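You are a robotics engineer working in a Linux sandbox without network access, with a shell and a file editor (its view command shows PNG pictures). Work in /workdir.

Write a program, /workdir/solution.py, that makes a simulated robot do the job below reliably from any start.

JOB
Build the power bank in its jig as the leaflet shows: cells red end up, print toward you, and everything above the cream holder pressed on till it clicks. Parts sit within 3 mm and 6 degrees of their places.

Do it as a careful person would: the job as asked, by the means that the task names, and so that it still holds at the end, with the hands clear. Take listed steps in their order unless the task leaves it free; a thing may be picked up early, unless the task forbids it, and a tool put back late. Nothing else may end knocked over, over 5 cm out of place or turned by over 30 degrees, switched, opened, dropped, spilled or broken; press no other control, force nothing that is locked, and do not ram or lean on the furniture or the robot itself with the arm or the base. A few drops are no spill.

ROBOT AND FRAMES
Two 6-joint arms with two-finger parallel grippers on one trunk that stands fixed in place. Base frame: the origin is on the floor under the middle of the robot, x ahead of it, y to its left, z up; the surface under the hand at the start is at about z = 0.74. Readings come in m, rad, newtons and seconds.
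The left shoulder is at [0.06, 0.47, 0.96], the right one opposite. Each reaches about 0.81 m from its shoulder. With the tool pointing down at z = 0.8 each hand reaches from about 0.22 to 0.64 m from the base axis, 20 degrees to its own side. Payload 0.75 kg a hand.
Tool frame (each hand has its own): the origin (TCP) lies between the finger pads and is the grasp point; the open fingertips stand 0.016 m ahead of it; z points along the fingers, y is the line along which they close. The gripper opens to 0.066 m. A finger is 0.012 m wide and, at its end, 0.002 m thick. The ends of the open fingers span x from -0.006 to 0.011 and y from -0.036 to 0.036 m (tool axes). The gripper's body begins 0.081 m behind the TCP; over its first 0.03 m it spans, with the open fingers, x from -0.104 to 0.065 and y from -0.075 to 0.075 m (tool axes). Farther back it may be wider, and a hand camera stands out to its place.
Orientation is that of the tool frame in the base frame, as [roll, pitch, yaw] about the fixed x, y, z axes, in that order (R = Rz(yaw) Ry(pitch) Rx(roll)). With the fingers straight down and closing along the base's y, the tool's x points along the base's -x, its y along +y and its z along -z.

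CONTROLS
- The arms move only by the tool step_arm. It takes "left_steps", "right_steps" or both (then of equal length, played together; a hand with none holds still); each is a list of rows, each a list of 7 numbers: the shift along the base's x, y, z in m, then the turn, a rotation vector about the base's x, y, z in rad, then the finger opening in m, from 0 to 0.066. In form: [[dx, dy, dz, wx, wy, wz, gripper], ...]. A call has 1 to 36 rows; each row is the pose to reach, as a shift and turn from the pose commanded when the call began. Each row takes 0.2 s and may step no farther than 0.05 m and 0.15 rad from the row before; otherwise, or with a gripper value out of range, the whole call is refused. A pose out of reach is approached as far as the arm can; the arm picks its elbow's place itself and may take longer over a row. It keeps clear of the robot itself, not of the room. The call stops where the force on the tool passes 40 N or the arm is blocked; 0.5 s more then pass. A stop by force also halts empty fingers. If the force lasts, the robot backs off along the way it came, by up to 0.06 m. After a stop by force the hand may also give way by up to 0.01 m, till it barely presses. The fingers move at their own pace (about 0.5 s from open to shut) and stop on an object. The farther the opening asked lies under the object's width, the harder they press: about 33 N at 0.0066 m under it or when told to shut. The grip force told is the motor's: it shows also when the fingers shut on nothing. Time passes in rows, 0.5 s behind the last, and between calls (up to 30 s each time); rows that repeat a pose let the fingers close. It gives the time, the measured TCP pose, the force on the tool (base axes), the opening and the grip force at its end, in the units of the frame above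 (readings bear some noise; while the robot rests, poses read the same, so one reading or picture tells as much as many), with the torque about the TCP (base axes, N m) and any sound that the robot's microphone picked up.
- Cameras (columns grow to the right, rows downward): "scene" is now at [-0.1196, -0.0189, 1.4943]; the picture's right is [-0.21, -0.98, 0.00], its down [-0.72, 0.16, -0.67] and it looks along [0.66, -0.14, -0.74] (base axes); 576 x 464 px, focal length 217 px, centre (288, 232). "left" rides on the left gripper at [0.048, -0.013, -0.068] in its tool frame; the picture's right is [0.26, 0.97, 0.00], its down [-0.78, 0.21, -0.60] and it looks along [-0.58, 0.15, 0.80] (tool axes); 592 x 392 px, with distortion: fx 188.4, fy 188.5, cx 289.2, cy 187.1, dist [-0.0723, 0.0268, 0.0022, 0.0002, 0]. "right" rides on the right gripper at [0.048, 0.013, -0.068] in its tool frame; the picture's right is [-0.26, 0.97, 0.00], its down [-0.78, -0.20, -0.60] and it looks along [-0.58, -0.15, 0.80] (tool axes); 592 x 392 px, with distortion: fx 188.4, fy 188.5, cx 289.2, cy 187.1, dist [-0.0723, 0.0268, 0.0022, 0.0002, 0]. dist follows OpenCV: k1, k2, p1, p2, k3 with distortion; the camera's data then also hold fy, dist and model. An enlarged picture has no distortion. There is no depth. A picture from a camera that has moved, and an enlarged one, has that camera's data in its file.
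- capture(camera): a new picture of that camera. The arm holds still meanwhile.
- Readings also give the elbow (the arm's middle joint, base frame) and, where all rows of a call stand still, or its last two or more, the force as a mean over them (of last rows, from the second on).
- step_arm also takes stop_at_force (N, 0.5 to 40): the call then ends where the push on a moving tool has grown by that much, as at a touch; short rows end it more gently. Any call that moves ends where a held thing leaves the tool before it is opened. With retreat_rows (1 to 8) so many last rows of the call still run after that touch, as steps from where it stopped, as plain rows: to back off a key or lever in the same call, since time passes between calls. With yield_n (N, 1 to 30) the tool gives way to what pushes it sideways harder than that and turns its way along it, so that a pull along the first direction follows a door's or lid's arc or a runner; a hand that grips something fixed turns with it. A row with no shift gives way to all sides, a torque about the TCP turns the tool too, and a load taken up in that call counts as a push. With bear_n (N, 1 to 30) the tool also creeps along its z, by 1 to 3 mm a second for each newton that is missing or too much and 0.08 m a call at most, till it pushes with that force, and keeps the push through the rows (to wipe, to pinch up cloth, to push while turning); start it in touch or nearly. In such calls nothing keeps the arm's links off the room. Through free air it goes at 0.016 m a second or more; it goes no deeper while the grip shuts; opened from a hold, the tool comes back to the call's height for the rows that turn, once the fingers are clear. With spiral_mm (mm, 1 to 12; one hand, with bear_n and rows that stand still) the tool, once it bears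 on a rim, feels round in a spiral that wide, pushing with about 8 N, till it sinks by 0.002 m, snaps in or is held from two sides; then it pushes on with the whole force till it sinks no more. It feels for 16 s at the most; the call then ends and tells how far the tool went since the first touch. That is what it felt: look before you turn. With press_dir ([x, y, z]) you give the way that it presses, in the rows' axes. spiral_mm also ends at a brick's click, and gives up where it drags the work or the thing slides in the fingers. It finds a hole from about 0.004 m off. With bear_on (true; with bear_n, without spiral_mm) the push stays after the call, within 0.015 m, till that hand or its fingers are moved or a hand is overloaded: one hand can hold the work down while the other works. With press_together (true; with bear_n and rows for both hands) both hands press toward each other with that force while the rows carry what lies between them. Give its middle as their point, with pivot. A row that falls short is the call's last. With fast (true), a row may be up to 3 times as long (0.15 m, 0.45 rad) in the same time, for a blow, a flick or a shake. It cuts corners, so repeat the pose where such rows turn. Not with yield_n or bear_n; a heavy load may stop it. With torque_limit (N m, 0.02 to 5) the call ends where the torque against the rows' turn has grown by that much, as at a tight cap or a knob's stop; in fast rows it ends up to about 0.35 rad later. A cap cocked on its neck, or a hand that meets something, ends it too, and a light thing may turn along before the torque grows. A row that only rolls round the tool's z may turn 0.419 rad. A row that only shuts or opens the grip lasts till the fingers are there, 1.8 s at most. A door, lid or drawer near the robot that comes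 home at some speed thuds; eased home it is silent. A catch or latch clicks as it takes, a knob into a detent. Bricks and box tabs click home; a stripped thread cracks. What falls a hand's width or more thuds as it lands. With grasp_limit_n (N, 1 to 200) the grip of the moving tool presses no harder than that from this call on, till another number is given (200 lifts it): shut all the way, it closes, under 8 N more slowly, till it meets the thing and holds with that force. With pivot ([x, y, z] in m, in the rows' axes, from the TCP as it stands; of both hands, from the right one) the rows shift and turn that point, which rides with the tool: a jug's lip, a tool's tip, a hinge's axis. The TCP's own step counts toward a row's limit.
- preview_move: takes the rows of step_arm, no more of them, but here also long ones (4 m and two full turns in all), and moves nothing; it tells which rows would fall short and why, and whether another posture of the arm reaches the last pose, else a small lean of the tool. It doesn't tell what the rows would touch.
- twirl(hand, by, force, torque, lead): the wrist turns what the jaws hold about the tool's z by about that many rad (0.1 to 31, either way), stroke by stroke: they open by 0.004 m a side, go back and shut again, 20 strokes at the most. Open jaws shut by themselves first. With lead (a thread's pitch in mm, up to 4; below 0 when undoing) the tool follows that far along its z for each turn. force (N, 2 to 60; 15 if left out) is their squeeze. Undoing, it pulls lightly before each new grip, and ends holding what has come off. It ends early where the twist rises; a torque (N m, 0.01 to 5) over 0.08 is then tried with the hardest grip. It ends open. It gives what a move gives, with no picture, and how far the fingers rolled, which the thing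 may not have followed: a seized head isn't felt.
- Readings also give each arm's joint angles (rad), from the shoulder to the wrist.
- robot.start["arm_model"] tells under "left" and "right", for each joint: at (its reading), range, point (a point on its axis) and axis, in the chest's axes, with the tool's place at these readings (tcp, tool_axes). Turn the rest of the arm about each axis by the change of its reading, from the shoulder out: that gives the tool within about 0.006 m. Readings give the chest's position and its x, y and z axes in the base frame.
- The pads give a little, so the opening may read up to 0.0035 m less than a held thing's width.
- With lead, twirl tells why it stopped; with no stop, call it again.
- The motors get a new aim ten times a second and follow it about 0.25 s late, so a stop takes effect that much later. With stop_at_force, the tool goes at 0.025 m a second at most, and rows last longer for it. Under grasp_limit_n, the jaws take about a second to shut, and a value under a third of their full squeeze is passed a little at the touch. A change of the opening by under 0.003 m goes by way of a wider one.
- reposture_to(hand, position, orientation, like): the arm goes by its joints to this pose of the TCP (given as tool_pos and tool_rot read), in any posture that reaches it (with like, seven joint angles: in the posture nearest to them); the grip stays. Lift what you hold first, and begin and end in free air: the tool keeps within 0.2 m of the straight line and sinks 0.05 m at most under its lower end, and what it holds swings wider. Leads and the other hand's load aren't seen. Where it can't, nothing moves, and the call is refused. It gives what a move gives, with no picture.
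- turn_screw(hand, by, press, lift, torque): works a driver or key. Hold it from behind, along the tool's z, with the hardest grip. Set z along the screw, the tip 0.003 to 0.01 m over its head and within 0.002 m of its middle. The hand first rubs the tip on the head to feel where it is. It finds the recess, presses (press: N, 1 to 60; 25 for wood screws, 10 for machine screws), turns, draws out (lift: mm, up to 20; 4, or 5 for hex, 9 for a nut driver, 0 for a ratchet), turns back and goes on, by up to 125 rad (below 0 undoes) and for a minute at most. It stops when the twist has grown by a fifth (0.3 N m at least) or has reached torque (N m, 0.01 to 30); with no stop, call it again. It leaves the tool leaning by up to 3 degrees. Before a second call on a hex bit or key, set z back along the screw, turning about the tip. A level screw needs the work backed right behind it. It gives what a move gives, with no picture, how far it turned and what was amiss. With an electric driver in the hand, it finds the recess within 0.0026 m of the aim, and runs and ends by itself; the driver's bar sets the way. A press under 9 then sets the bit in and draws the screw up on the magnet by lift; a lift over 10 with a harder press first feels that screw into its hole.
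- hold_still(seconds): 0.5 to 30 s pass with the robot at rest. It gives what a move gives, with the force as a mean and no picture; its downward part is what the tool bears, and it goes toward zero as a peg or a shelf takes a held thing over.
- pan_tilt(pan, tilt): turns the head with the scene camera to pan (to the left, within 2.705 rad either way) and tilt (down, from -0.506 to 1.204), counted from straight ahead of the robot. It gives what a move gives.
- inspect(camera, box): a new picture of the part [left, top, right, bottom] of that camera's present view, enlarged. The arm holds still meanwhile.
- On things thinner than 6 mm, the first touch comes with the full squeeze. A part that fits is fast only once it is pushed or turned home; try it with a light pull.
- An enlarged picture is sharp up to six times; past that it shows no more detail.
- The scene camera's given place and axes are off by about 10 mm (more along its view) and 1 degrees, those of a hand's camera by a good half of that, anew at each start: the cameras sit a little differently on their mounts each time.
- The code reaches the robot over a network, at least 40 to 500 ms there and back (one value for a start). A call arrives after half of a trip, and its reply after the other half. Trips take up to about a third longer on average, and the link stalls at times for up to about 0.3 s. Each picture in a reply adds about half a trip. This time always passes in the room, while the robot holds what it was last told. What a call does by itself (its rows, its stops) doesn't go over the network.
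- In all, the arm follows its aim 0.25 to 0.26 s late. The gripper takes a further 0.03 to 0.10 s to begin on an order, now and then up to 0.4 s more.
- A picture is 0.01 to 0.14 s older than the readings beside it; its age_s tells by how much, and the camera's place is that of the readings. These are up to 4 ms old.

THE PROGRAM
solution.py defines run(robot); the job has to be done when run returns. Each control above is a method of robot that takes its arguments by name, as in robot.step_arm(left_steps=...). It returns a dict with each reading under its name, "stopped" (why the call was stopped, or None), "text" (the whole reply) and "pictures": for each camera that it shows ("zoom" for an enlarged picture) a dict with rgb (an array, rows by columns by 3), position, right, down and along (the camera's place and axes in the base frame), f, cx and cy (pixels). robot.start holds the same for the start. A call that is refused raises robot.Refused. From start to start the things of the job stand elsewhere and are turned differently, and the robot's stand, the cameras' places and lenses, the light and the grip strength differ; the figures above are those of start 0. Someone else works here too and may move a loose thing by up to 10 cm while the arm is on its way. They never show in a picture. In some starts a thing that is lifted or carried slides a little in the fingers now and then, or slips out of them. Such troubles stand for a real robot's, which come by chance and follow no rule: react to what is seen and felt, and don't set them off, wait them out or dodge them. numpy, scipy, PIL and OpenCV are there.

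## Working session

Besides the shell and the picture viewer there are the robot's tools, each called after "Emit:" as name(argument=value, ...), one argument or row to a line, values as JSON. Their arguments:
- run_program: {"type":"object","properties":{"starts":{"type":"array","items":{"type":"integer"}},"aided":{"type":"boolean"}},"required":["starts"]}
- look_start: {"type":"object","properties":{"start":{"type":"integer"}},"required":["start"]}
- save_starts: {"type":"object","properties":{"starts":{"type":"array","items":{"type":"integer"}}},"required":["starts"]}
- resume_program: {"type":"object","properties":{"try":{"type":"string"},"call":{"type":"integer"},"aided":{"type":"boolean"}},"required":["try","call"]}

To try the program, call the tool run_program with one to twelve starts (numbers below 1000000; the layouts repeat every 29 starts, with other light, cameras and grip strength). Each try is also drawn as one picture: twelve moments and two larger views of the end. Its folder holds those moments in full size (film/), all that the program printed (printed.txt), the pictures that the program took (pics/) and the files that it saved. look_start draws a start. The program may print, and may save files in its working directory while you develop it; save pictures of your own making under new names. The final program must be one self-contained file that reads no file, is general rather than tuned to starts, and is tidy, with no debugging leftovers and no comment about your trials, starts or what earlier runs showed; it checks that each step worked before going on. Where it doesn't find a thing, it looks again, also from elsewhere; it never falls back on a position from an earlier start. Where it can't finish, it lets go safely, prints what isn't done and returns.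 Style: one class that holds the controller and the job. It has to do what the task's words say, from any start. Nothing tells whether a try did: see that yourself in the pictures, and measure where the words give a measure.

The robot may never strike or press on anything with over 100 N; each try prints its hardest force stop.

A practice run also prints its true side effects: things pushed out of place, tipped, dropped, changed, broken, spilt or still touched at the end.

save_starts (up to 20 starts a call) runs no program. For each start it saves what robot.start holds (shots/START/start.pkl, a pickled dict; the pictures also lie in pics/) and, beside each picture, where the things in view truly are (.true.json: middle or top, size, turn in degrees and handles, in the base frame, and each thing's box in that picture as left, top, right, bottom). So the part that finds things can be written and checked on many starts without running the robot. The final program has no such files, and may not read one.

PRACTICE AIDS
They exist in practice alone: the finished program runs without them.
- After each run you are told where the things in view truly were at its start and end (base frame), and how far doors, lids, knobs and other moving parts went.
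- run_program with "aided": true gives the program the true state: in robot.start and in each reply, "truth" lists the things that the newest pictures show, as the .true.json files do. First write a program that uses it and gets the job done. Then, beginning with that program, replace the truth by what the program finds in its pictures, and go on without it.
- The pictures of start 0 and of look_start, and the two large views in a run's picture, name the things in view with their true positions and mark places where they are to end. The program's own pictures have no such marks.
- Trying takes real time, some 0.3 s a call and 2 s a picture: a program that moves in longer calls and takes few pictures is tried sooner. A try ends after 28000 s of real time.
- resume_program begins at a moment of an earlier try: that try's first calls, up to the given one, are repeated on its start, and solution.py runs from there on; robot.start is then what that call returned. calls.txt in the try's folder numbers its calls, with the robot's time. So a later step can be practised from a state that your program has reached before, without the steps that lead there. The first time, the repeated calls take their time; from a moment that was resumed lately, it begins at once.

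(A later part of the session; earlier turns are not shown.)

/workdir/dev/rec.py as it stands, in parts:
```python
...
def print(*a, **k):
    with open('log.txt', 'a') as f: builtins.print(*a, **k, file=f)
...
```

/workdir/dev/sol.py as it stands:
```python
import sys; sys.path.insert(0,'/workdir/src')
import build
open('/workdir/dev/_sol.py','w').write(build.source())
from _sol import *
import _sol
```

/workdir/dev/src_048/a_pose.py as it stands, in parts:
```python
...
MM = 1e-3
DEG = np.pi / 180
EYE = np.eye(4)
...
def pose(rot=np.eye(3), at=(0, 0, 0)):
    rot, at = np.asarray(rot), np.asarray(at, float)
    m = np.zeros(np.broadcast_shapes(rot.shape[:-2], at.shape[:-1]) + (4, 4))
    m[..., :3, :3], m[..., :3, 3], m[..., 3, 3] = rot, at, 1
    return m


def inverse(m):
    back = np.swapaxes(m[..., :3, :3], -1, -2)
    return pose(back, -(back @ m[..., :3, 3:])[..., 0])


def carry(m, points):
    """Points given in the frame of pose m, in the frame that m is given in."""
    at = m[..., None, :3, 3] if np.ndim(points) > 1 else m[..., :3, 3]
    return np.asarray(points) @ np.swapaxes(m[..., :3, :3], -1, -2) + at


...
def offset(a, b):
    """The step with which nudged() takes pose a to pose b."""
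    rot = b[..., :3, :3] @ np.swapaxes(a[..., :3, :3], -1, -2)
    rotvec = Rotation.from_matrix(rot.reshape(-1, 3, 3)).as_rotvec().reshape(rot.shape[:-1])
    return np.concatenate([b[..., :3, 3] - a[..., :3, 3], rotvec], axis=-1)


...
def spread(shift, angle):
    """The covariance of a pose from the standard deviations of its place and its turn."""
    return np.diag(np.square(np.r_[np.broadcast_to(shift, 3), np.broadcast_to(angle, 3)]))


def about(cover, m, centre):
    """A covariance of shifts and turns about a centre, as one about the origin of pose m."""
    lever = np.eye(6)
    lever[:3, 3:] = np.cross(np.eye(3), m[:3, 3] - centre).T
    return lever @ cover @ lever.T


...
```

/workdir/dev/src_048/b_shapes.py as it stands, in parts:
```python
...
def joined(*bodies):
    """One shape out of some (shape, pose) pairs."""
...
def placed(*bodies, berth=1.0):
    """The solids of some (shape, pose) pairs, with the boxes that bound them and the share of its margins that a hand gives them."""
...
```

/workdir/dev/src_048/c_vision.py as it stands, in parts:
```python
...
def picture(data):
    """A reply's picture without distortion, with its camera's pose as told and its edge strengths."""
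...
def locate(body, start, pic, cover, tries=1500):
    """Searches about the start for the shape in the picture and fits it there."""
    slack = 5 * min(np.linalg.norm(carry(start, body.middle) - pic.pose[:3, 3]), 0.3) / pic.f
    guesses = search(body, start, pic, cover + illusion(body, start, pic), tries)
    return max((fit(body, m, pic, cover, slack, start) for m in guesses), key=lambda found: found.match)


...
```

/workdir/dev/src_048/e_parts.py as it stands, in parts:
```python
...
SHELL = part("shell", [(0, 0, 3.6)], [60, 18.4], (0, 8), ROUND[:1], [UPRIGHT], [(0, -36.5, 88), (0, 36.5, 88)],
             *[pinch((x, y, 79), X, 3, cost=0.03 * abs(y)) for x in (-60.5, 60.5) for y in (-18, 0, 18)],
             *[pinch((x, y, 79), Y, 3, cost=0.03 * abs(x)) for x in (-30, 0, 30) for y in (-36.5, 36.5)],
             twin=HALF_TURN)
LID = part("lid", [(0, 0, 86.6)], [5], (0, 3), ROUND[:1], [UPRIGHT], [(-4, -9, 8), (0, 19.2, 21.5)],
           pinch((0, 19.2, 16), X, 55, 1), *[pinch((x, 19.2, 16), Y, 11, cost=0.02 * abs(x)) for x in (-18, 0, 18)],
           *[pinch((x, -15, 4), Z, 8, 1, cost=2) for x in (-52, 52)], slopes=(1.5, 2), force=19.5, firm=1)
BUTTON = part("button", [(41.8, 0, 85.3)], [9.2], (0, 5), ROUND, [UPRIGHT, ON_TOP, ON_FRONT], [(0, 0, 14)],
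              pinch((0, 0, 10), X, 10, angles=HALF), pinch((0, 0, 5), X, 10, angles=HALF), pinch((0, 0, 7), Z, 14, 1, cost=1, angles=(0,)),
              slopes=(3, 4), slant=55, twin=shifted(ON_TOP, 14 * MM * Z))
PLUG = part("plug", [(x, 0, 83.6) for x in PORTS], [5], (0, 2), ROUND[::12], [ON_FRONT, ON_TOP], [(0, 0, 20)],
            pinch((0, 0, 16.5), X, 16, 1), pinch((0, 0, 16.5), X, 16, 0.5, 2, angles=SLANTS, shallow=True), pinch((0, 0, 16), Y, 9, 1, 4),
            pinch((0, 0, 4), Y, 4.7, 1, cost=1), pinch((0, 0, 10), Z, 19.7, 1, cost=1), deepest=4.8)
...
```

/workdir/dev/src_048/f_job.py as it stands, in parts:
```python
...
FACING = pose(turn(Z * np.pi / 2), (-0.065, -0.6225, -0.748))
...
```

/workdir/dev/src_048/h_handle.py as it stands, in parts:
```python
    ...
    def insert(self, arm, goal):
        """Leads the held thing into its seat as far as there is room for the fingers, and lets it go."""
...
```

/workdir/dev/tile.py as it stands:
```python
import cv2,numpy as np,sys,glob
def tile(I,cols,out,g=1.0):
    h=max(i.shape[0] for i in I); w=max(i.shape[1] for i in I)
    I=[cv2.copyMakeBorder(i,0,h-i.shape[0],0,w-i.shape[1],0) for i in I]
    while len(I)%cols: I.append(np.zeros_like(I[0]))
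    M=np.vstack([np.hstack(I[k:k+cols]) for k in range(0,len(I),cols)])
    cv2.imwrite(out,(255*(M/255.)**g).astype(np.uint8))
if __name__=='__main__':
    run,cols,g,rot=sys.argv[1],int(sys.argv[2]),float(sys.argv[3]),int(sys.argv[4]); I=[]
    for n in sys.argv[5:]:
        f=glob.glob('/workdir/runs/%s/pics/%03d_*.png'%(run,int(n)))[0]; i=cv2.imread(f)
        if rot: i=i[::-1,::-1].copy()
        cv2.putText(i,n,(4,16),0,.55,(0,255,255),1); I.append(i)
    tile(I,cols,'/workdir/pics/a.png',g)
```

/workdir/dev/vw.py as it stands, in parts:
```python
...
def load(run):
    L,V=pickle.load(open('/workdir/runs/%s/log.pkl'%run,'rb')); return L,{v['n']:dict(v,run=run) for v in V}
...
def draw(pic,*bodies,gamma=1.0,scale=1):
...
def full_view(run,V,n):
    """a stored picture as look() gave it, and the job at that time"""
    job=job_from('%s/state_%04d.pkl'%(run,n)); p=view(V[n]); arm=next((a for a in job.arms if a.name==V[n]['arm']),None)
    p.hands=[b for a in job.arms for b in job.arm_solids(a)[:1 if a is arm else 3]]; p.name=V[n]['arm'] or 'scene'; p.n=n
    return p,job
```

View /workdir/pics/a.png

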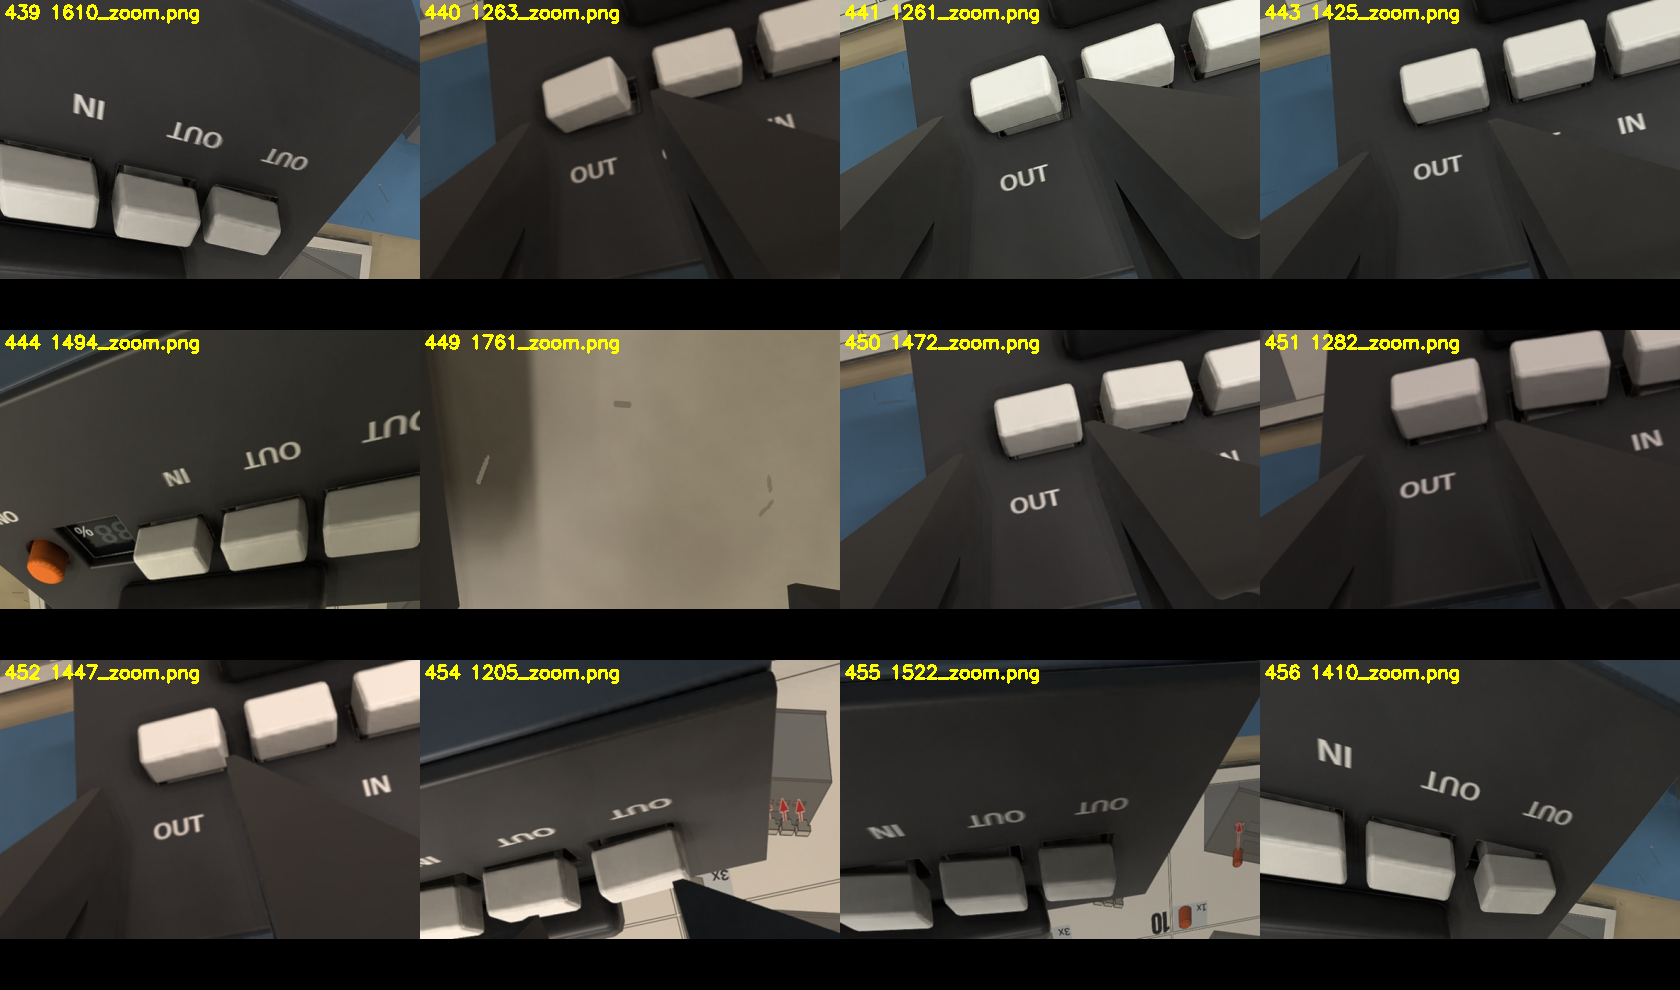

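```bash
cd /workdir/dev; for d in /tmp/keep/047_*; do ln -s $d /workdir/runs/; done; cat > /tmp/a8.py <<'EOF'
import sys,pickle,glob; sys.path.insert(0,'/workdir/dev')
from vw import *
for d in sorted(glob.glob('/workdir/runs/047_*')):
    run=d.split('/')[-1]
    L,V=load(run)
    last={}
    for e in L:
        for t in e.get('truth',[]):
            c=t['centre']
            if abs(c[0]-.623)<.01 and c[2]>.825 and any(w in t['name'] for w in ('plug','button','display','board')):
                y0=0.1 if run.endswith(('415','433')) else 0
                key=(t['name'].split()[-1],int(round((-(c[1]-y0+.065)*1e3+37)/20)) if 'plug' in t['name'] else 0)
                last[key]=(e['n'],round((c[0]-.6228)*1e3),round(-(c[1]-y0+.0652)*1e3),round(c[2]*1e3),t['yaw'],t['tilt'])
    print(run,L[-1]['n'],sorted(last.items()))
EOF
./py /tmp/a8.py; cat ../runs/048_start440/pics/1263_zoom.json
```

```text
047_start406 1286 [(('board', 0), (1286, -1, 0, 827, -90.0, 0)), (('cap', 0), (1286, 0, 42, 842, 169.0, 0)), (('display', 0), (1286, -1, 24, 832, -90.0, 0))]
047_start407 1196 [(('board', 0), (1196, 0, 1, 827, -90.0, 0)), (('cap', 0), (1196, 0, 42, 842, -157.0, 0)), (('display', 0), (1196, 0, 25, 832, -92.0, 0))]
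047_start408 1152 [(('board', 0), (1152, -1, 0, 827, -89.0, 0)), (('cap', 0), (1152, 0, 42, 841, 110.0, 0)), (('display', 0), (1152, 0, 24, 832, -90.0, 0)), (('plug', 1), (1151, -1, -16, 843, 95.0, 2))]
047_start409 1260 [(('board', 0), (1260, 0, 1, 827, -89.0, 0)), (('cap', 0), (1260, 1, 42, 842, 159.0, 0)), (('display', 0), (1260, 1, 25, 832, -89.0, 0))]
047_start413 1292 [(('board', 0), (1292, 0, 1, 827, -90.0, 0)), (('cap', 0), (1292, 0, 42, 842, -139.0, 0)), (('display', 0), (1292, 0, 25, 832, -90.0, 0))]
047_start415 1620 [(('board', 0), (1620, 1, 1, 827, -90.0, 0)), (('display', 0), (772, 0, 28, 863, -39.0, 36))]
047_start416 1342 [(('board', 0), (1342, 0, 0, 827, -90.0, 0)), (('cap', 0), (1342, 0, 41, 842, 8.0, 0)), (('display', 0), (1342, 0, 24, 832, -92.0, 0)), (('plug', 0), (1341, 0, -37, 844, 90.0, 1)), (('plug', 1), (1015, -2, -15, 854, 89.0, 8))]
047_start417 1512 [(('board', 0), (1512, 0, 0, 827, -90.0, 0)), (('cap', 0), (1512, 0, 42, 842, -98.0, 0)), (('display', 0), (1512, 0, 24, 832, -90.0, 0))]
047_start418 1227 [(('board', 0), (1227, 0, 0, 827, -89.0, 0)), (('cap', 0), (1227, 1, 41, 842, 88.0, 0)), (('display', 0), (1227, 1, 24, 832, -89.0, 0)), (('plug', 2), (1226, 0, 3, 843, 92.0, 2))]
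047_start419 1221 [(('board', 0), (1221, 0, -1, 827, -91.0, 0)), (('cap', 0), (1221, 0, 41, 841, 98.0, 0)), (('display', 0), (1221, 0, 23, 832, -90.0, 0)), (('plug', 0), (1220, 1, -38, 843, -91.0, 1))]
047_start424 1135 [(('board', 0), (1135, 0, 1, 827, -90.0, 0)), (('cap', 0), (1135, 0, 42, 841, -100.0, 0)), (('display', 0), (1135, 0, 25, 832, -90.0, 0)), (('plug', 0), (1134, -1, -37, 843, 91.0, 3))]
047_start433 1479 [(('board', 0), (1479, -1, 0, 827, -88.0, 0)), (('cap', 0), (1479, 0, 42, 842, 32.0, 2)), (('display', 0), (1479, 0, 24, 832, -91.0, 0))]
{"position": [0.5646, -0.0668, 0.9472], "right": [-0.1804, -0.9437, -0.2773], "down": [-0.9257, 0.2581, -0.2765], "along": [0.3326, 0.2068, -0.9201], "f": 869.4, "cx": 230.3, "cy": 294.1, "age_s": 0.087}
```

```bash
cd /workdir/runs; for d in 047_*; do echo $d $(awk '/^== /{p=($2=="plug")} p&&/seated/{last=$0} /^== /{if(last)print last; last=""} END{print last}' $d/log.txt | sed 's/seated//' | tr -s ' '); done; sed -n 268,372p ../src/f_job.py; sed -n 1,60p ../src/c_vision.py
```

```text
047_start406 0.87 [ 0.3 -0.4 0.2 33.4 9.4 19.1] 0.88 [-0.2 -0.6 0.4 42.9 9.2 -0.1] 0.96 [-0.1 -0.6 1. 30. 7.2 -5.8]
047_start407 0.77 [ 0.4 -0.1 0.3 2.5 0.3 9.5] 0.89 [ -0.3 -0.2 0.8 18.7 -12.8 -2.5] 0.80 [ -0.8 0.4 -0.5 15.4 -25.9 -1.1]
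047_start408 0.83 [ 0.4 -0.1 0.8 -2.6 30.6 -11. ] 0.91 [ -0.2 -0.3 0.5 10.9 -11.7 12.6] 0.80 [ -0.5 0.2 0.3 11.2 -72.9 11.5]
047_start409 0.96 [ 0.6 -0.2 0.5 13.1 14.1 4.5] 0.94 [-0.5 -0.2 0.7 29.4 -4.4 -7.4] 0.75 [ 0.1 0.3 0.6 10.4 74.7 -31.5]
047_start413 0.92 [ 0.3 -0.5 1.1 -10.5 9.2 -3.9] 0.90 [ 0.2 -0.1 0.8 12.4 0.8 15.1] 0.91 [-0.2 0.3 1. 26.5 -3. -8.1]
047_start415
047_start416 0.95 [ 0.2 0.2 1. 22.5 7.3 4.3] 0.87 [ 0.3 -0.1 0.6 26.3 12.6 4.1] 0.86 [-0.1 -0.3 0.5 26.3 11.4 3.1]
047_start417 0.91 [-0. -0.6 1.2 6.7 -3.7 6.4] 0.87 [-0.5 -0.1 0.5 33.2 -8.9 14.1] 0.83 [ -0.5 -0.1 0.4 16.6 -35.8 24.6]
047_start418 0.90 [ 0.1 -0.3 0.9 5.8 4.4 4.4] 0.88 [-0.3 -0.2 0.5 17.4 -7. -5. ] 0.79 [ -1. -0.1 0.8 12.7 -66.5 55.8]
047_start419 0.96 [ 0.4 -0.4 1.7 1.3 14.5 10.5] 0.90 [ -0.6 -0.3 1.4 29.2 -32.6 12. ] 0.93 [ -0.9 -0.1 -0.6 18.9 -39.9 -1.8]
047_start424 0.98 [ 0.4 -0.4 1.4 14.7 8. 6.7] 0.97 [ -0.2 -0.1 1. 34.9 8.2 -18.5] 0.86 [ -0.5 0.5 0.5 20.3 -51.2 9.5]
047_start433 0.78 [ 1.6 -0.5 2.7 -77.5 -226. -52.2] 0.95 [ -1. -0.5 0.4 33.2 -30.6 -19. ] 0.97 [ 0.1 0.8 -1. -5.1 26.6 -6.1] 0.88 [ 0.3 0.1 0.2 18.8 4.1 -4.7]
        forearm = points[:, 2:3] + np.linspace(0, 1, 8)[:, None] * (points[:, 3:4] - points[:, 2:3])
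        gaps = np.minimum(hand_gaps(tools, arm.opening, solids), distances(forearm, solids, 0.07).min(1) - 0.045)
        if arm.held:
            gaps = np.minimum(gaps, distances(carry(tools @ inverse(arm.grasp), arm.held.part.points), solids).min(1))
        return gaps

    def way_to(self, arm, goal, solids):
        """Postures by way of which the arm gets to the goal without touching anything."""
        start = arm.joints
        ends = self.arm_gaps(arm, np.array([start, goal]), solids)
        tips = self.tool(arm, np.array([start, goal]))[:, :3, 3]

        def free(a, b, margin):
            path = np.linspace(a, b, int(np.abs(b - a).max() / 0.04) + 3)
            away = np.linalg.norm(self.tool(arm, path)[:, None, :3, 3] - tips, axis=2)
            return (self.arm_gaps(arm, path, solids) > np.minimum((ends - MM + 0.12 * away).min(1), margin)).all()

        def raised(joints, by):
            return np.clip(joints + by * np.array([0, -1, 0.25, 0, 0, 0]), LOWEST + 0.05, HIGHEST - 0.05)

        for margin in (16 * MM, 8 * MM) * int(ends[1] > -4 * MM):
            routes = [[], [raised((start + goal) / 2, 0.2)], [raised((start + goal) / 2, 0.45)]]
            routes += [[raised(start, by), raised(goal, by)] for by in (0.12, 0.25, 0.5, 0.8)]
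            routes += [[raised(end, self.random.uniform(0.05, 0.7)) + self.random.normal(0, 0.12, 6) * [1, 0, 1, 1, 1, 0] for end in (start, goal)] for _ in range(25)]
            for route in routes:
                stops = np.clip([start] + route + [goal], LOWEST, HIGHEST)
                if all(free(a, b, margin) for a, b in zip(stops, stops[1:])):
                    return stops
        raise Snag("there is no free way for the %s arm" % arm.name)

    def travel(self, arm, goal, wary=False):
        """Takes the arm to a posture, in swings that stay near straight lines."""
        stops = self.way_to(arm, goal, self.obstacles(arm=arm, wary=wary))
        for a, b in zip(stops, stops[1:]):
            for pieces in range(1, 6):
                tips = self.tool(arm, np.linspace(a, b, 8 * pieces + 1))[:, :3, 3]
                bows = np.array([tips[8 * i:8 * i + 9] - np.linspace(tips[8 * i], tips[8 * i + 8], 9) for i in range(pieces)])
                if np.linalg.norm(bows, axis=2).max() < 0.13 and bows[..., 2].min() > -0.03:
                    break
            for joints in np.linspace(a, b, pieces + 1)[1:]:
                self.swing(arm, joints)

    def park(self, arm):
        if np.abs(arm.joints - PARKED).max() > 0.1:
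            self.travel(arm, PARKED)

    # ------------------------------------------------------------ looking

    def hand_solids(self, arm):
        return [(body, self.tool(arm)) for body in (fingers_shape(arm.opening), PALM_SHAPE)]

    def look(self, arm, points=None):
        """A picture from a hand's camera (the scene camera, without an arm), enlarged to frame the points."""
        name = arm.name if arm else "scene"
        lens = self.lenses[name]
        size = np.array(lens["rgb"].shape[1::-1])
        low, high = np.zeros(2), size
        if points is not None:
            local = carry(inverse(self.tool(arm) @ arm.eye if arm else self.head), points.reshape(-1, 3))
            flat = np.clip(local[:, :2] / np.maximum(local[:, 2:], 0.01), -1.6, 1.6)
            k1, k2 = lens.get("dist", (0, 0))[:2]
            square = np.square(flat).sum(1, keepdims=True)
            pixels = np.clip(lens["f"] * flat * (1 + k1 * square + k2 * square ** 2) + [lens["cx"], lens["cy"]], 0, size)
            span = size * np.clip((np.ptp(pixels, axis=0) / size).max(), 1 / 6, 1)
            low = np.clip((pixels.min(0) + pixels.max(0) - span) / 2, 0, size - span)
            high = low + span
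        pic = picture(self.call("inspect", camera=name, box=np.r_[low, high].round().astype(int).tolist())["pictures"]["zoom"])
        if arm:
            self.note_camera(arm, pic.pose)
        pic.pose = self.tool(arm) @ arm.eye if arm else self.head
        pic.hands = [body for each in self.arms for body in self.arm_solids(each)[:1 if each is arm else 3]]
        pic.name, pic.blockers = name, placed(*pic.hands).planes
        return pic

    def look_at(self, arm, thing, also=np.zeros((0, 3))):
        """A picture of a thing and of some more points, with all that may hide the thing."""
        middle = carry(thing.pose, thing.part.middle)
        pic = self.look(arm, np.vstack([middle + (carry(thing.pose, thing.part.points) - middle) * 1.15, middle + 0.02 * np.r_[np.eye(3), -np.eye(3)], also]))
        pic.blockers = placed(*pic.hands, *self.lying(thing), (BASE, EYE), (FIXTURES, EYE), (PLATFORM, self.room)).planes
        return pic

    def vantages(self, arm, target, distance, zeniths=(0, 50 * DEG), n=1500):
        """Postures from which the hand's camera sees a point above the fingertips."""
        zenith, azimuth, roll = self.random.uniform([zeniths[0], -np.pi, -np.pi], [zeniths[1], np.pi, np.pi], (n, 3)).T
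        rot = turn(np.outer(azimuth, Z)) @ turn(np.outer(np.pi + zenith, Y)) @ turn(np.outer(roll, Z))
        cameras = pose(rot @ turn(-0.38 * X), target - distance * rot[:, :, 2])
        joints = self.postures(arm, cameras @ inverse(arm.eye)).reshape(-1, 6)
        return joints[self.freedom(arm, joints) > 0.4]

    # ------------------------------------------------------------ calibration

    def find_station(self):
        """Finds the station with the scene camera, and so where the robot stands; tells whether it is plainly there."""
        told, self.room = picture(self.lenses["scene"]).pose, FACING
        for cover in (spread([0.05, 0.03, 0.01], [0.02, 0.02, 0.03]), spread(0.005, 0.01)):
            self.head = self.room @ told
            self.stand()
            pic = self.look(None, STATION.corners[0] * 1.1)
            found = locate(STATION, EYE, pic, cover, 20000)
            self.head = inverse(found.pose) @ self.head
            step = offset(found.pose, EYE)
            self.room = pose(turn(step[5] * Z), step[:3] * [1, 1, 0]) @ self.room
        self.stand()
        pic.pose, self.mat_colours = self.head, {}
        self.balance(pic)
# ---------------------------------------------------------------- pictures

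def picture(data):
    """A reply's picture without distortion, with its camera's pose as told and its edge strengths."""
    rgb = np.ascontiguousarray(data["rgb"], np.uint8)
    f, cx, cy = data["f"], data["cx"], data["cy"]
    if "dist" in data:
        lens = np.array([[f, 0, cx], [0, data.get("fy", f), cy], [0, 0, 1]])
        rgb = cv2.undistort(rgb, lens, np.array(data["dist"]), None, np.array([[f, 0, cx], [0, f, cy], [0, 0, 1]]))
    axes = Rotation.from_matrix(np.column_stack([data["right"], data["down"], data["along"]])).as_matrix()
    smooth = cv2.GaussianBlur(rgb.astype(np.float32), (0, 0), 0.8)
    gx, gy = cv2.Scharr(smooth, -1, 1, 0) / 32, cv2.Scharr(smooth, -1, 0, 1) / 32
    level = cv2.GaussianBlur(smooth.mean(2), (0, 0), 5)
    tensor = np.dstack([(gx * gx).mean(2), (gx * gy).mean(2), (gy * gy).mean(2), level])
    grain = float(np.sqrt(np.median(tensor[::3, ::3, 0] + tensor[::3, ::3, 2])))
    return Record(rgb=rgb, smooth=smooth, tensor=tensor, grain=grain, f=f, centre=np.array([cx, cy]),
                  size=np.array(rgb.shape[1::-1]), pose=pose(axes, data["position"]), cover=np.zeros((6, 6)),
                  blockers=np.zeros((0, FACES, 4)), maps={}, gain=np.ones(3, np.float32), expected=np.zeros(rgb.shape[:2], np.uint16))


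def project(pic, points):
    local = (np.asarray(points) - pic.pose[:3, 3]) @ pic.pose[:3, :3]
    depth = np.maximum(local[..., 2], 1e-3)
    return pic.centre + pic.f * local[..., :2] / depth[..., None], depth


def in_view(pic, pixels, border=2):
    return ((pixels > border) & (pixels < pic.size - 1 - border)).all(-1)


def ray_to_level(pic, pixels, z):
    ways = np.insert((np.asarray(pixels) - pic.centre) / pic.f, 2, 1, axis=-1) @ pic.pose[:3, :3].T
    return pic.pose[:3, 3] + ways * ((z - pic.pose[2, 3]) / np.minimum(ways[..., 2], -1e-3))[..., None]


def lookup(image, pixels):
    pixels = pixels.astype(np.float32)
    grid = pixels.reshape(len(pixels), -1, 2)
    values = cv2.remap(image, grid[..., 0], grid[..., 1], cv2.INTER_LINEAR, borderMode=cv2.BORDER_REPLICATE)
    return values.reshape(pixels.shape[:-1] + image.shape[2:])


def edge_points(body, eye):
    """Where a shape's edge samples appear from an eye in its own frame, and which of them face it."""
    e = body.edges
    core, tangent, n1, n2, radius, side = e[:, :3], e[:, 3:6], e[:, 6:9], e[:, 9:12], e[:, 12:13], e[:, 13]
    sight = unit(eye - core)
    a, b = (n1 * sight).sum(1), (n2 * sight).sum(1)
    across = np.cross(tangent, sight)
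    sine = np.linalg.norm(across, axis=1)
    across = unit(across)
    across *= np.where(side != 0, side, np.sign((across * (n1 + n2)).sum(1)))[:, None]
    rim = (side != 0) | (a * b < 0)
    out = np.where(rim[:, None], across, unit(n1 + n2))
    shown = ((side != 0) | (np.maximum(a, b) > 0.08)) & (sine > 0.2)
    return core + radius * out, out, shown, rim


def outline(body, m, pic):
    """The edge samples of a shape at pose m that the picture shows."""
```

```bash
cd /workdir/dev; cat vw.py | head -40; cat > /tmp/a9.py <<'EOF'
import sys,glob,json; sys.path.insert(0,'/workdir/dev')
from vw import *
import re
def loadpic(f):
    d=json.load(open(f[:-4]+'.json')); d['rgb']=cv2.imread(f)[...,::-1]; return picture(d)
ims=[]
for d in sorted(glob.glob('/workdir/runs/%s_*'%sys.argv[1])):
    if d[-3:] in sys.argv[2:]: continue
    f=sorted(glob.glob(d+'/pics/*zoom*.png'),key=lambda f:int(f.split('/')[-1].split('_')[0]))[-1]
    p=loadpic(f); room=FACING.copy()
    if int(d[-3:])%29 in (9,27): room[0,3]+=0.1
    p.pose=room@p.pose
    seats=PLUG.seats[::-1] if int(d[-3:])%29 not in (9,27) else PLUG.seats
    body=joined((SHELL.shape,SHELL.seats[0]),(LID.shape,LID.seats[0]),(BUTTON.shape,BUTTON.seats[0]),*[(PLUG.shape,s) for s in PLUG.seats])
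    cov=about(spread(5*MM,0.05),EYE,p.pose[:3,3])
    fd=max((locate(body,EYE,p,cov*k,30000) for k in (0.5,1,2)),key=lambda f:f.match)
    p.pose=inverse(fd.pose)@p.pose
    fd=locate(body,EYE,p,about(spread(1*MM,0.03),EYE,p.pose[:3,3])); p.pose=inverse(fd.pose)@p.pose
    out=[];sh=[]
    for s in PLUG.seats:
        p.blockers=placed((LID.shape,LID.seats[0]),*[(PLUG.shape,t) for t in PLUG.seats if not np.allclose(t,s)]).planes
        g=locate(PLUG.shape,s,p,about(spread([1*MM,1*MM,1.5*MM],0.1),s,carry(s,Z*0.008)),8000)
        o=offset(s,g.pose); sh.append((PLUG.shape,g.pose))
        out.append('%.2f/%d %s deg %s'%(g.match,g.seen,((carry(g.pose,PLUG.middle)-carry(s,PLUG.middle))*1e3).round(1),(o[3:]/DEG).round(1)))
    print(d[-3:],'%.2f'%fd.match,' | '.join(out))
    im=draw(p,(LID.shape,LID.seats[0]),*sh,scale=1); ims.append(cv2.resize(im,(560,371)))
while len(ims)%3: ims.append(ims[0]*0)
cv2.imwrite('/workdir/pics/a.png',np.vstack([np.hstack(ims[i:i+3]) for i in range(0,len(ims),3)]))
EOF
timeout 300 ./py /tmp/a9.py 048 449
```

```text
from sol import *
import pickle
from tile import tile
np.set_printoptions(linewidth=220,suppress=True,precision=2)
KIND={p.name:p for p in PARTS}
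def load(run):
    L,V=pickle.load(open('/workdir/runs/%s/log.pkl'%run,'rb')); return L,{v['n']:dict(v,run=run) for v in V}
def view(v):
    rgb=cv2.imread('/workdir/runs/%s/v%04d.png'%(v['run'],v['n']))[...,::-1]; m=v['pose']
    p=picture(dict(rgb=rgb,f=v['f'],cx=v['centre'][0],cy=v['centre'][1],right=m[:3,0],down=m[:3,1],along=m[:3,2],position=m[:3,3])); p.blockers=v['blockers']; return p
def draw(pic,*bodies,gamma=1.0,scale=1):
    im=(255*(pic.rgb[...,::-1]/255.)**gamma).astype(np.uint8); im=cv2.resize(im,None,fx=scale,fy=scale,interpolation=cv2.INTER_CUBIC)
    cols=[(0,255,255),(255,0,255),(0,255,0),(255,255,0),(0,128,255)]
    for k,(b,m) in enumerate(bodies):
        o=outline(b,m,pic)
        for p,n in zip(o.pixels,o.normals):
            t=np.array([n[1],-n[0]])*1.5; p=(p+.5)*scale-.5
            cv2.line(im,tuple(((p-t)*16).astype(int)),tuple(((p+t)*16).astype(int)),cols[k%5],1,cv2.LINE_AA,4)
    return im
def job_from(path):
    job=PowerBankBuilder.__new__(PowerBankBuilder); job.__dict__.update(pickle.load(open('/workdir/runs/'+path,'rb')))
    job.berth=1.0
    for t in job.things: t.part=KIND[t.part]
    return job
def full_view(run,V,n):
    """a stored picture as look() gave it, and the job at that time"""
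    job=job_from('%s/state_%04d.pkl'%(run,n)); p=view(V[n]); arm=next((a for a in job.arms if a.name==V[n]['arm']),None)
    p.hands=[b for a in job.arms for b in job.arm_solids(a)[:1 if a is arm else 3]]; p.name=V[n]['arm'] or 'scene'; p.n=n
    return p,job
439 0.65 0.86/52 [ 0.8 -0.8  1. ] deg [ 4.9  4.8 -0.5] | 0.91/53 [ 0.1 -0.3  1.7] deg [ 3.3  0.7 -0.4] | 0.99/33 [-0.3 -0.4  0.7] deg [ 3.2 -1.  -0.3]
440 0.49 0.75/51 [-0.7  0.8 -0.8] deg [-0.9 -4.2  2.2] | 0.68/34 [ 0.  -0.4 -1. ] deg [-3.4  5.1  1.1] | 0.88/34 [-0.3 -0.4 -1. ] deg [-4.5  9.5  4.1]
441 0.51 0.87/51 [-1.4  1.6  0. ] deg [ 0.4 -0.8  0. ] | 0.62/42 [-0.4  0.2 -0.6] deg [-1.8  3.1  2.6] | 0.85/31 [-0.2 -0.6 -0.8] deg [-5.   6.7  2.8]
443 0.72 0.98/42 [ 0.  -0.1  0.6] deg [3.8 1.4 0.8] | 0.93/42 [ 0.1 -0.   0.5] deg [3.5 0.7 0.5] | 0.91/33 [-0.3  0.1  0.3] deg [2.8 1.2 2.4]
444 0.68 0.98/33 [0.1 0.2 0. ] deg [ 3.3 -1.3 -2.1] | 0.88/51 [ 0.   0.7 -0.1] deg [ 4.2 -3.5 -2.3] | 0.88/51 [ 0.3  0.3 -0. ] deg [ 2.9 -0.7 -0.3]
450 0.65 0.99/33 [-0.5  1.2 -1.2] deg [ 1.8 -2.1 -1.2] | 0.84/45 [-0.3  1.  -0.7] deg [ 2.8  5.2 -0.6] | 0.89/32 [-0.5  0.5 -0.4] deg [2.4 2.7 1.5]
451 0.58 0.97/42 [ 0.3 -0.6  0.8] deg [1.7 1.3 0. ] | 0.89/42 [ 0.8 -0.4  0.8] deg [1.1 7.  0.1] | 0.96/22 [ 0.9  0.  -0. ] deg [0.5 6.7 1.1]
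452 0.66 0.85/51 [-0.6  0.3 -0.2] deg [1.2 0.7 1. ] | 0.97/42 [-0.2  0.3 -0.4] deg [1.1 2.4 2.3] | 0.89/32 [-0.3  0.5 -0.4] deg [1.3 4.2 3. ]
454 0.61 0.76/43 [-0.6  0.2  0.4] deg [ 1.3 -2.9 -0.1] | 0.80/51 [0.2 0.8 0.1] deg [3.  2.2 1. ] | 0.78/30 [ 0.2 -0.2  0.8] deg [3.7 1.  4.3]
455 0.56 0.98/40 [-0.5  0.9 -0.2] deg [3.9 4.7 1.7] | 0.86/43 [-0.5  0.3  0.1] deg [2.4 4.  0.8] | 0.79/44 [-0.1  0.6  0.2] deg [2.8 6.5 0.2]
456 0.63 0.88/51 [-1.3  0.   1.1] deg [ 2.  -4.2  2.4] | 0.97/42 [0.2 0.1 0.1] deg [2.2 3.8 3.2] | 0.98/28 [-0.3  0.4 -0.1] deg [2.6 1.  1.9]
```

View /workdir/pics/a.png

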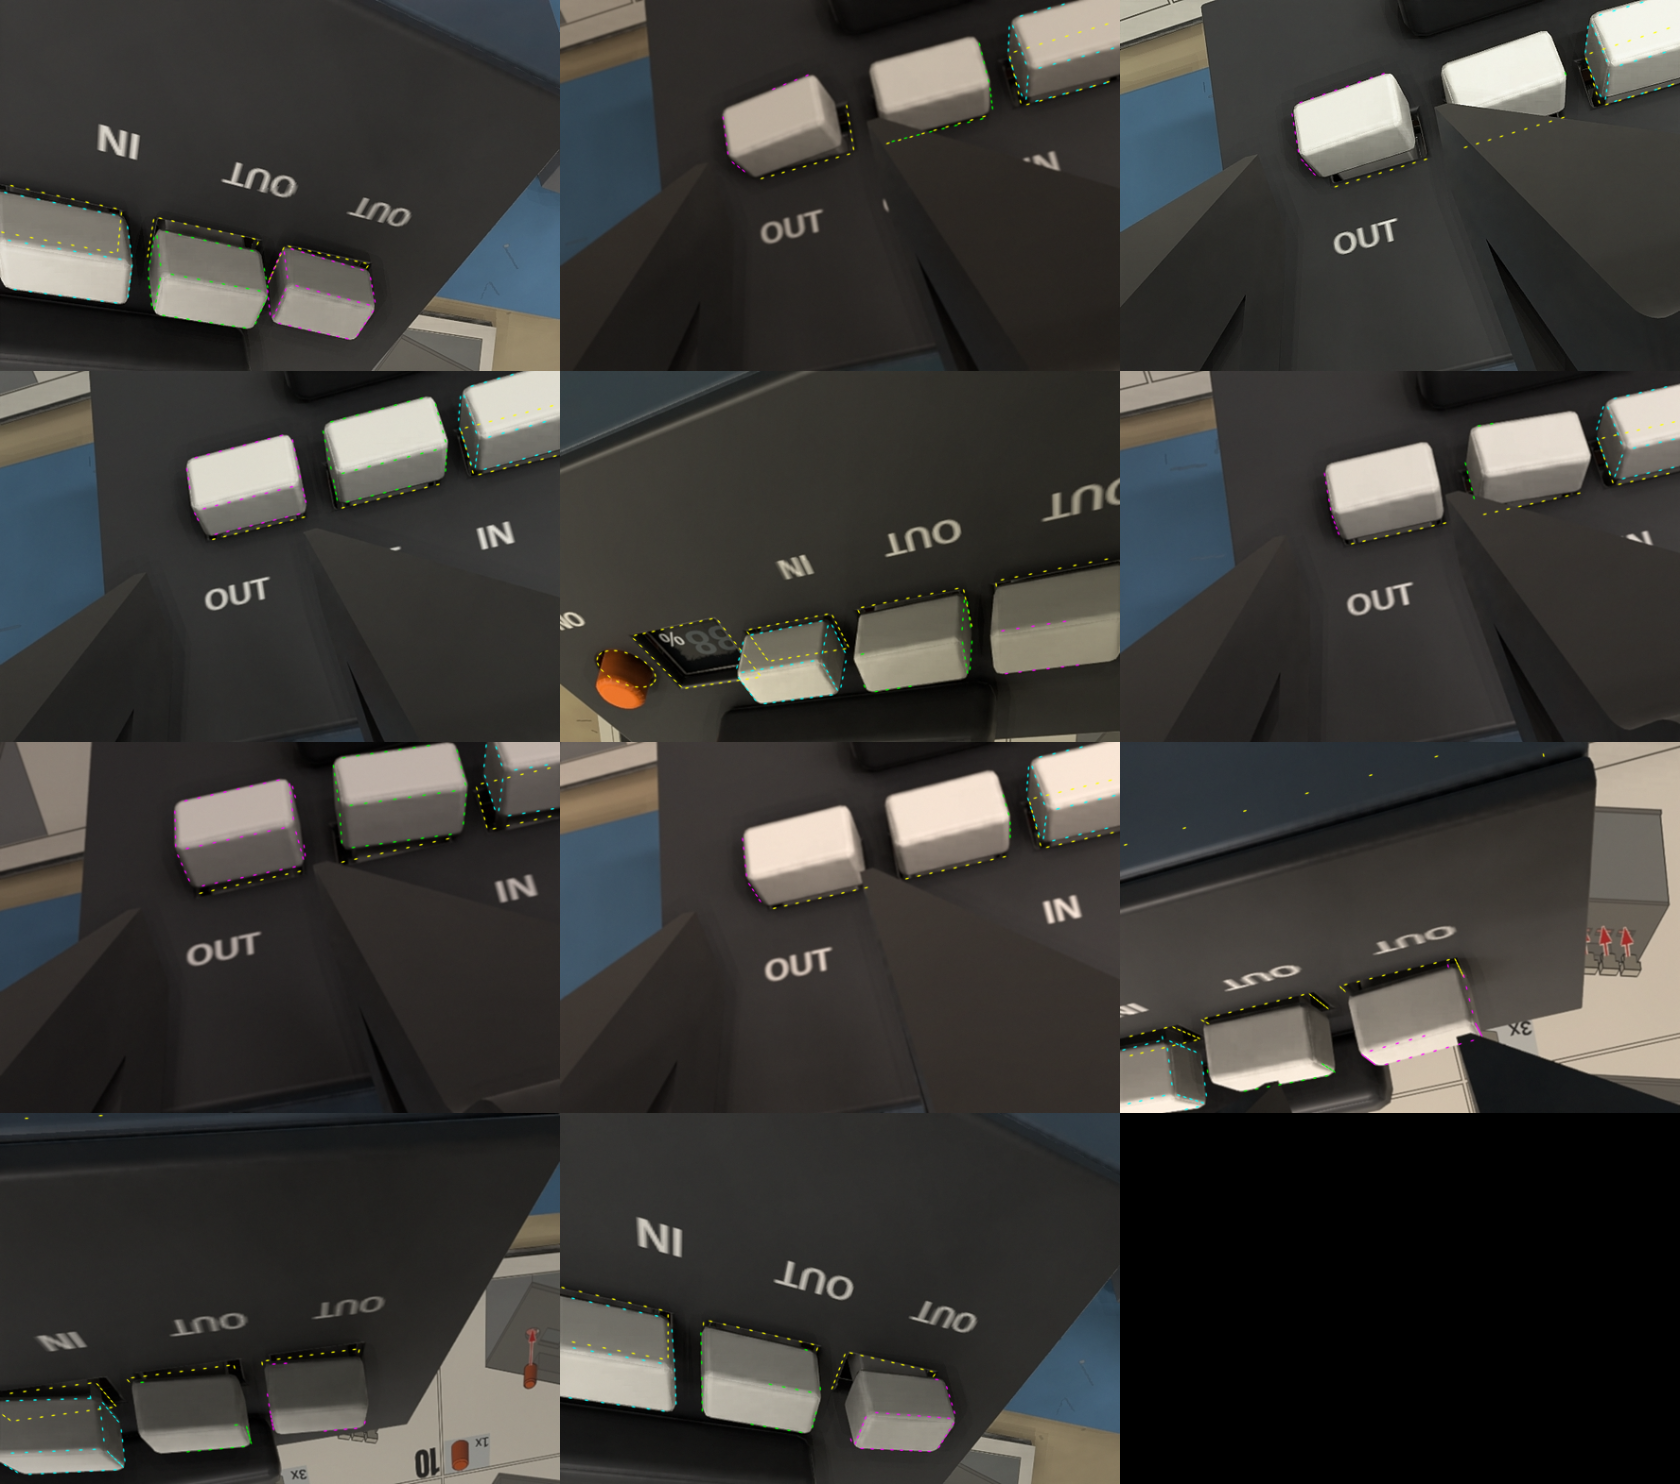

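```bash
cd /workdir/dev; cat x11.py; cat > /tmp/a10.py <<'EOF'
import sys,glob,json; sys.path.insert(0,'/workdir/dev')
from vw import *
ims=[]
for d in sorted(glob.glob('/workdir/runs/047_*')):
    run=d.split('/')[-1]
    if run[-3:]=='415': continue
    L,V=load(run); n=max(V); p,job=full_view(run,V,n)
    hands=p.hands; p.blockers=placed(*hands,*[(PLUG.shape,s) for s in PLUG.seats]).planes
    body=joined((SHELL.shape,SHELL.seats[0]),(LID.shape,LID.seats[0]),(BUTTON.shape,BUTTON.seats[0]))
    fd=locate(body,EYE,p,about(spread(1.2*MM,0.005),EYE,PLUG.seats[0][:3,3])); p.pose=inverse(fd.pose)@p.pose
    out=[];sh=[]
    for s in PLUG.seats:
        p.blockers=placed(*hands,(LID.shape,LID.seats[0]),*[(PLUG.shape,t) for t in PLUG.seats if not np.allclose(t,s)]).planes
        g=locate(PLUG.shape,s,p,about(spread([1*MM,1*MM,1.5*MM],0.1),s,carry(s,Z*0.008)),8000)
        o=offset(s,g.pose); sh.append((PLUG.shape,g.pose))
        out.append('%.2f/%d %s deg %s'%(g.match,g.seen,((carry(g.pose,PLUG.middle)-carry(s,PLUG.middle))*1e3).round(1),(o[3:]/DEG).round(1)))
    print(d[-3:],n,'%.2f'%fd.match,' | '.join(out))
    ims.append(cv2.resize(p.rgb[...,::-1],(420,278),interpolation=cv2.INTER_AREA)); cv2.putText(ims[-1],d[-3:],(4,18),0,0.6,(0,255,255),2)
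ims.append(cv2.resize(cv2.imread('/workdir/runs/048_start440/pics/1263_zoom.png'),(420,278),interpolation=cv2.INTER_AREA))
cv2.imwrite('/workdir/pics/a.png',np.vstack([np.hstack(ims[i:i+4]) for i in range(0,len(ims),4)]))
EOF
timeout 300 ./py /tmp/a10.py
```

```text
class Full(Dev):
    report = []
    def try_step(self):
        part, seat = (self.to_do() or [(Record(name='mend'), EYE)])[0]; n = self.robot.n
        if n > LIMIT: raise Snag('call limit')
        print('==', part.name, (seat[:3, 3] * 1e3).round(), 'call', n, 'real %.0f' % (time.time() - self.robot.t0), 'owed', self.owed, 'try', self.mishaps)
        ok = super().try_step()
        self.report.append('%s%s:%d' % (part.name[:2], '' if ok else '!', self.robot.n - n))
        return ok
def exp(job):
    try: job.build()
    finally: tell(' '.join(job.report), 'owed', job.owed, 'left', len(job.to_do()))
    job.look(None, box_corners((0, 0, .05), (.08, .05, .06)))
def run(robot): develop(robot, exp, Full)
406 1286 0.61 0.89/46 [ 0.4 -0.1  0.2] deg [2.2 0.8 0.8] | 0.89/46 [ 0.7 -0.1  0.4] deg [2.8 3.8 1.7] | 0.93/44 [ 0.5 -0.1  0.2] deg [2.2 0.5 1.6]
407 1196 0.64 0.99/33 [-0.   0.2  0.4] deg [ 3.1 -1.5  0. ] | 0.95/42 [1.  0.1 0.8] deg [3.2 5.1 2.7] | 0.97/42 [ 0.9 -0.   0.4] deg [3.  2.4 2. ]
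408 1152 0.68 0.94/44 [-0.4 -0.1  0.1] deg [ 2.5 -4.7  1.3] | 0.89/51 [ 0.9 -0.1  0.1] deg [3.2 1.3 3.7] | 0.85/54 [1.1 0.1 0.9] deg [3.2 6.2 3.4]
409 1260 0.62 0.88/52 [1.3 0.2 0.8] deg [ 2.4  8.8 -0.5] | 0.97/43 [ 0.4 -0.1  0.2] deg [2.8 2.6 1. ] | 0.91/52 [ 1.4 -0.   0.3] deg [ 2.6  0.1 -0.6]
413 1292 0.50 0.97/42 [0.4 0.3 0.8] deg [2.2 0.2 0.5] | 0.95/42 [0.4 0.2 0.5] deg [2.5 2.2 2.6] | 0.94/32 [0.3 0.2 0.4] deg [2.4 4.3 3.9]
416 1342 0.62 0.99/42 [-0.1  0.2  0.7] deg [2.3 0.2 0.1] | 0.93/43 [0.3 0.2 0.8] deg [1.9 1.3 2.1] | 0.99/42 [-0.   0.2  0.7] deg [2.2 0.6 0.6]
417 1512 0.62 0.96/34 [-0.2  0.1  0.5] deg [ 1.8 -2.6  1.7] | 0.88/42 [1.7 0.1 0.6] deg [ 2.6 -1.6 -1.8] | 0.89/43 [1.7 0.1 0.6] deg [ 2.7 -1.8 -3.1]
418 1227 0.63 0.90/47 [-0.6  0.1  0.7] deg [ 2.6 -7.1  3.8] | 0.97/42 [0.5 0.  0.2] deg [3.9 4.2 6.3] | 0.89/54 [1.5 0.  0.5] deg [ 3.1 -1.7 -2.1]
419 1221 0.61 0.90/46 [-0.4  0.   0.6] deg [ 2.8 -0.9  0.1] | 0.83/55 [1.2 0.1 0.8] deg [3.3 2.8 2.3] | 0.99/42 [ 0.9 -0.   0.7] deg [3.2 3.7 2.3]
424 1135 0.68 0.99/32 [-0.4  0.2  0.5] deg [ 3.1 -2.8  1.9] | 0.91/49 [1.5 0.1 0.4] deg [ 2.6 -1.3 -3.3] | 0.85/51 [0.8 0.1 0.5] deg [2.4 3.9 4. ]
433 1479 0.66 0.85/48 [-0.7 -0.2  0.5] deg [ 2.8 -1.4  1. ] | 0.91/45 [-0.5 -0.   0.7] deg [ 2.8 -1.3  0.9] | 0.90/46 [0.2 0.1 1. ] deg [3.8 1.  1.1]
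```

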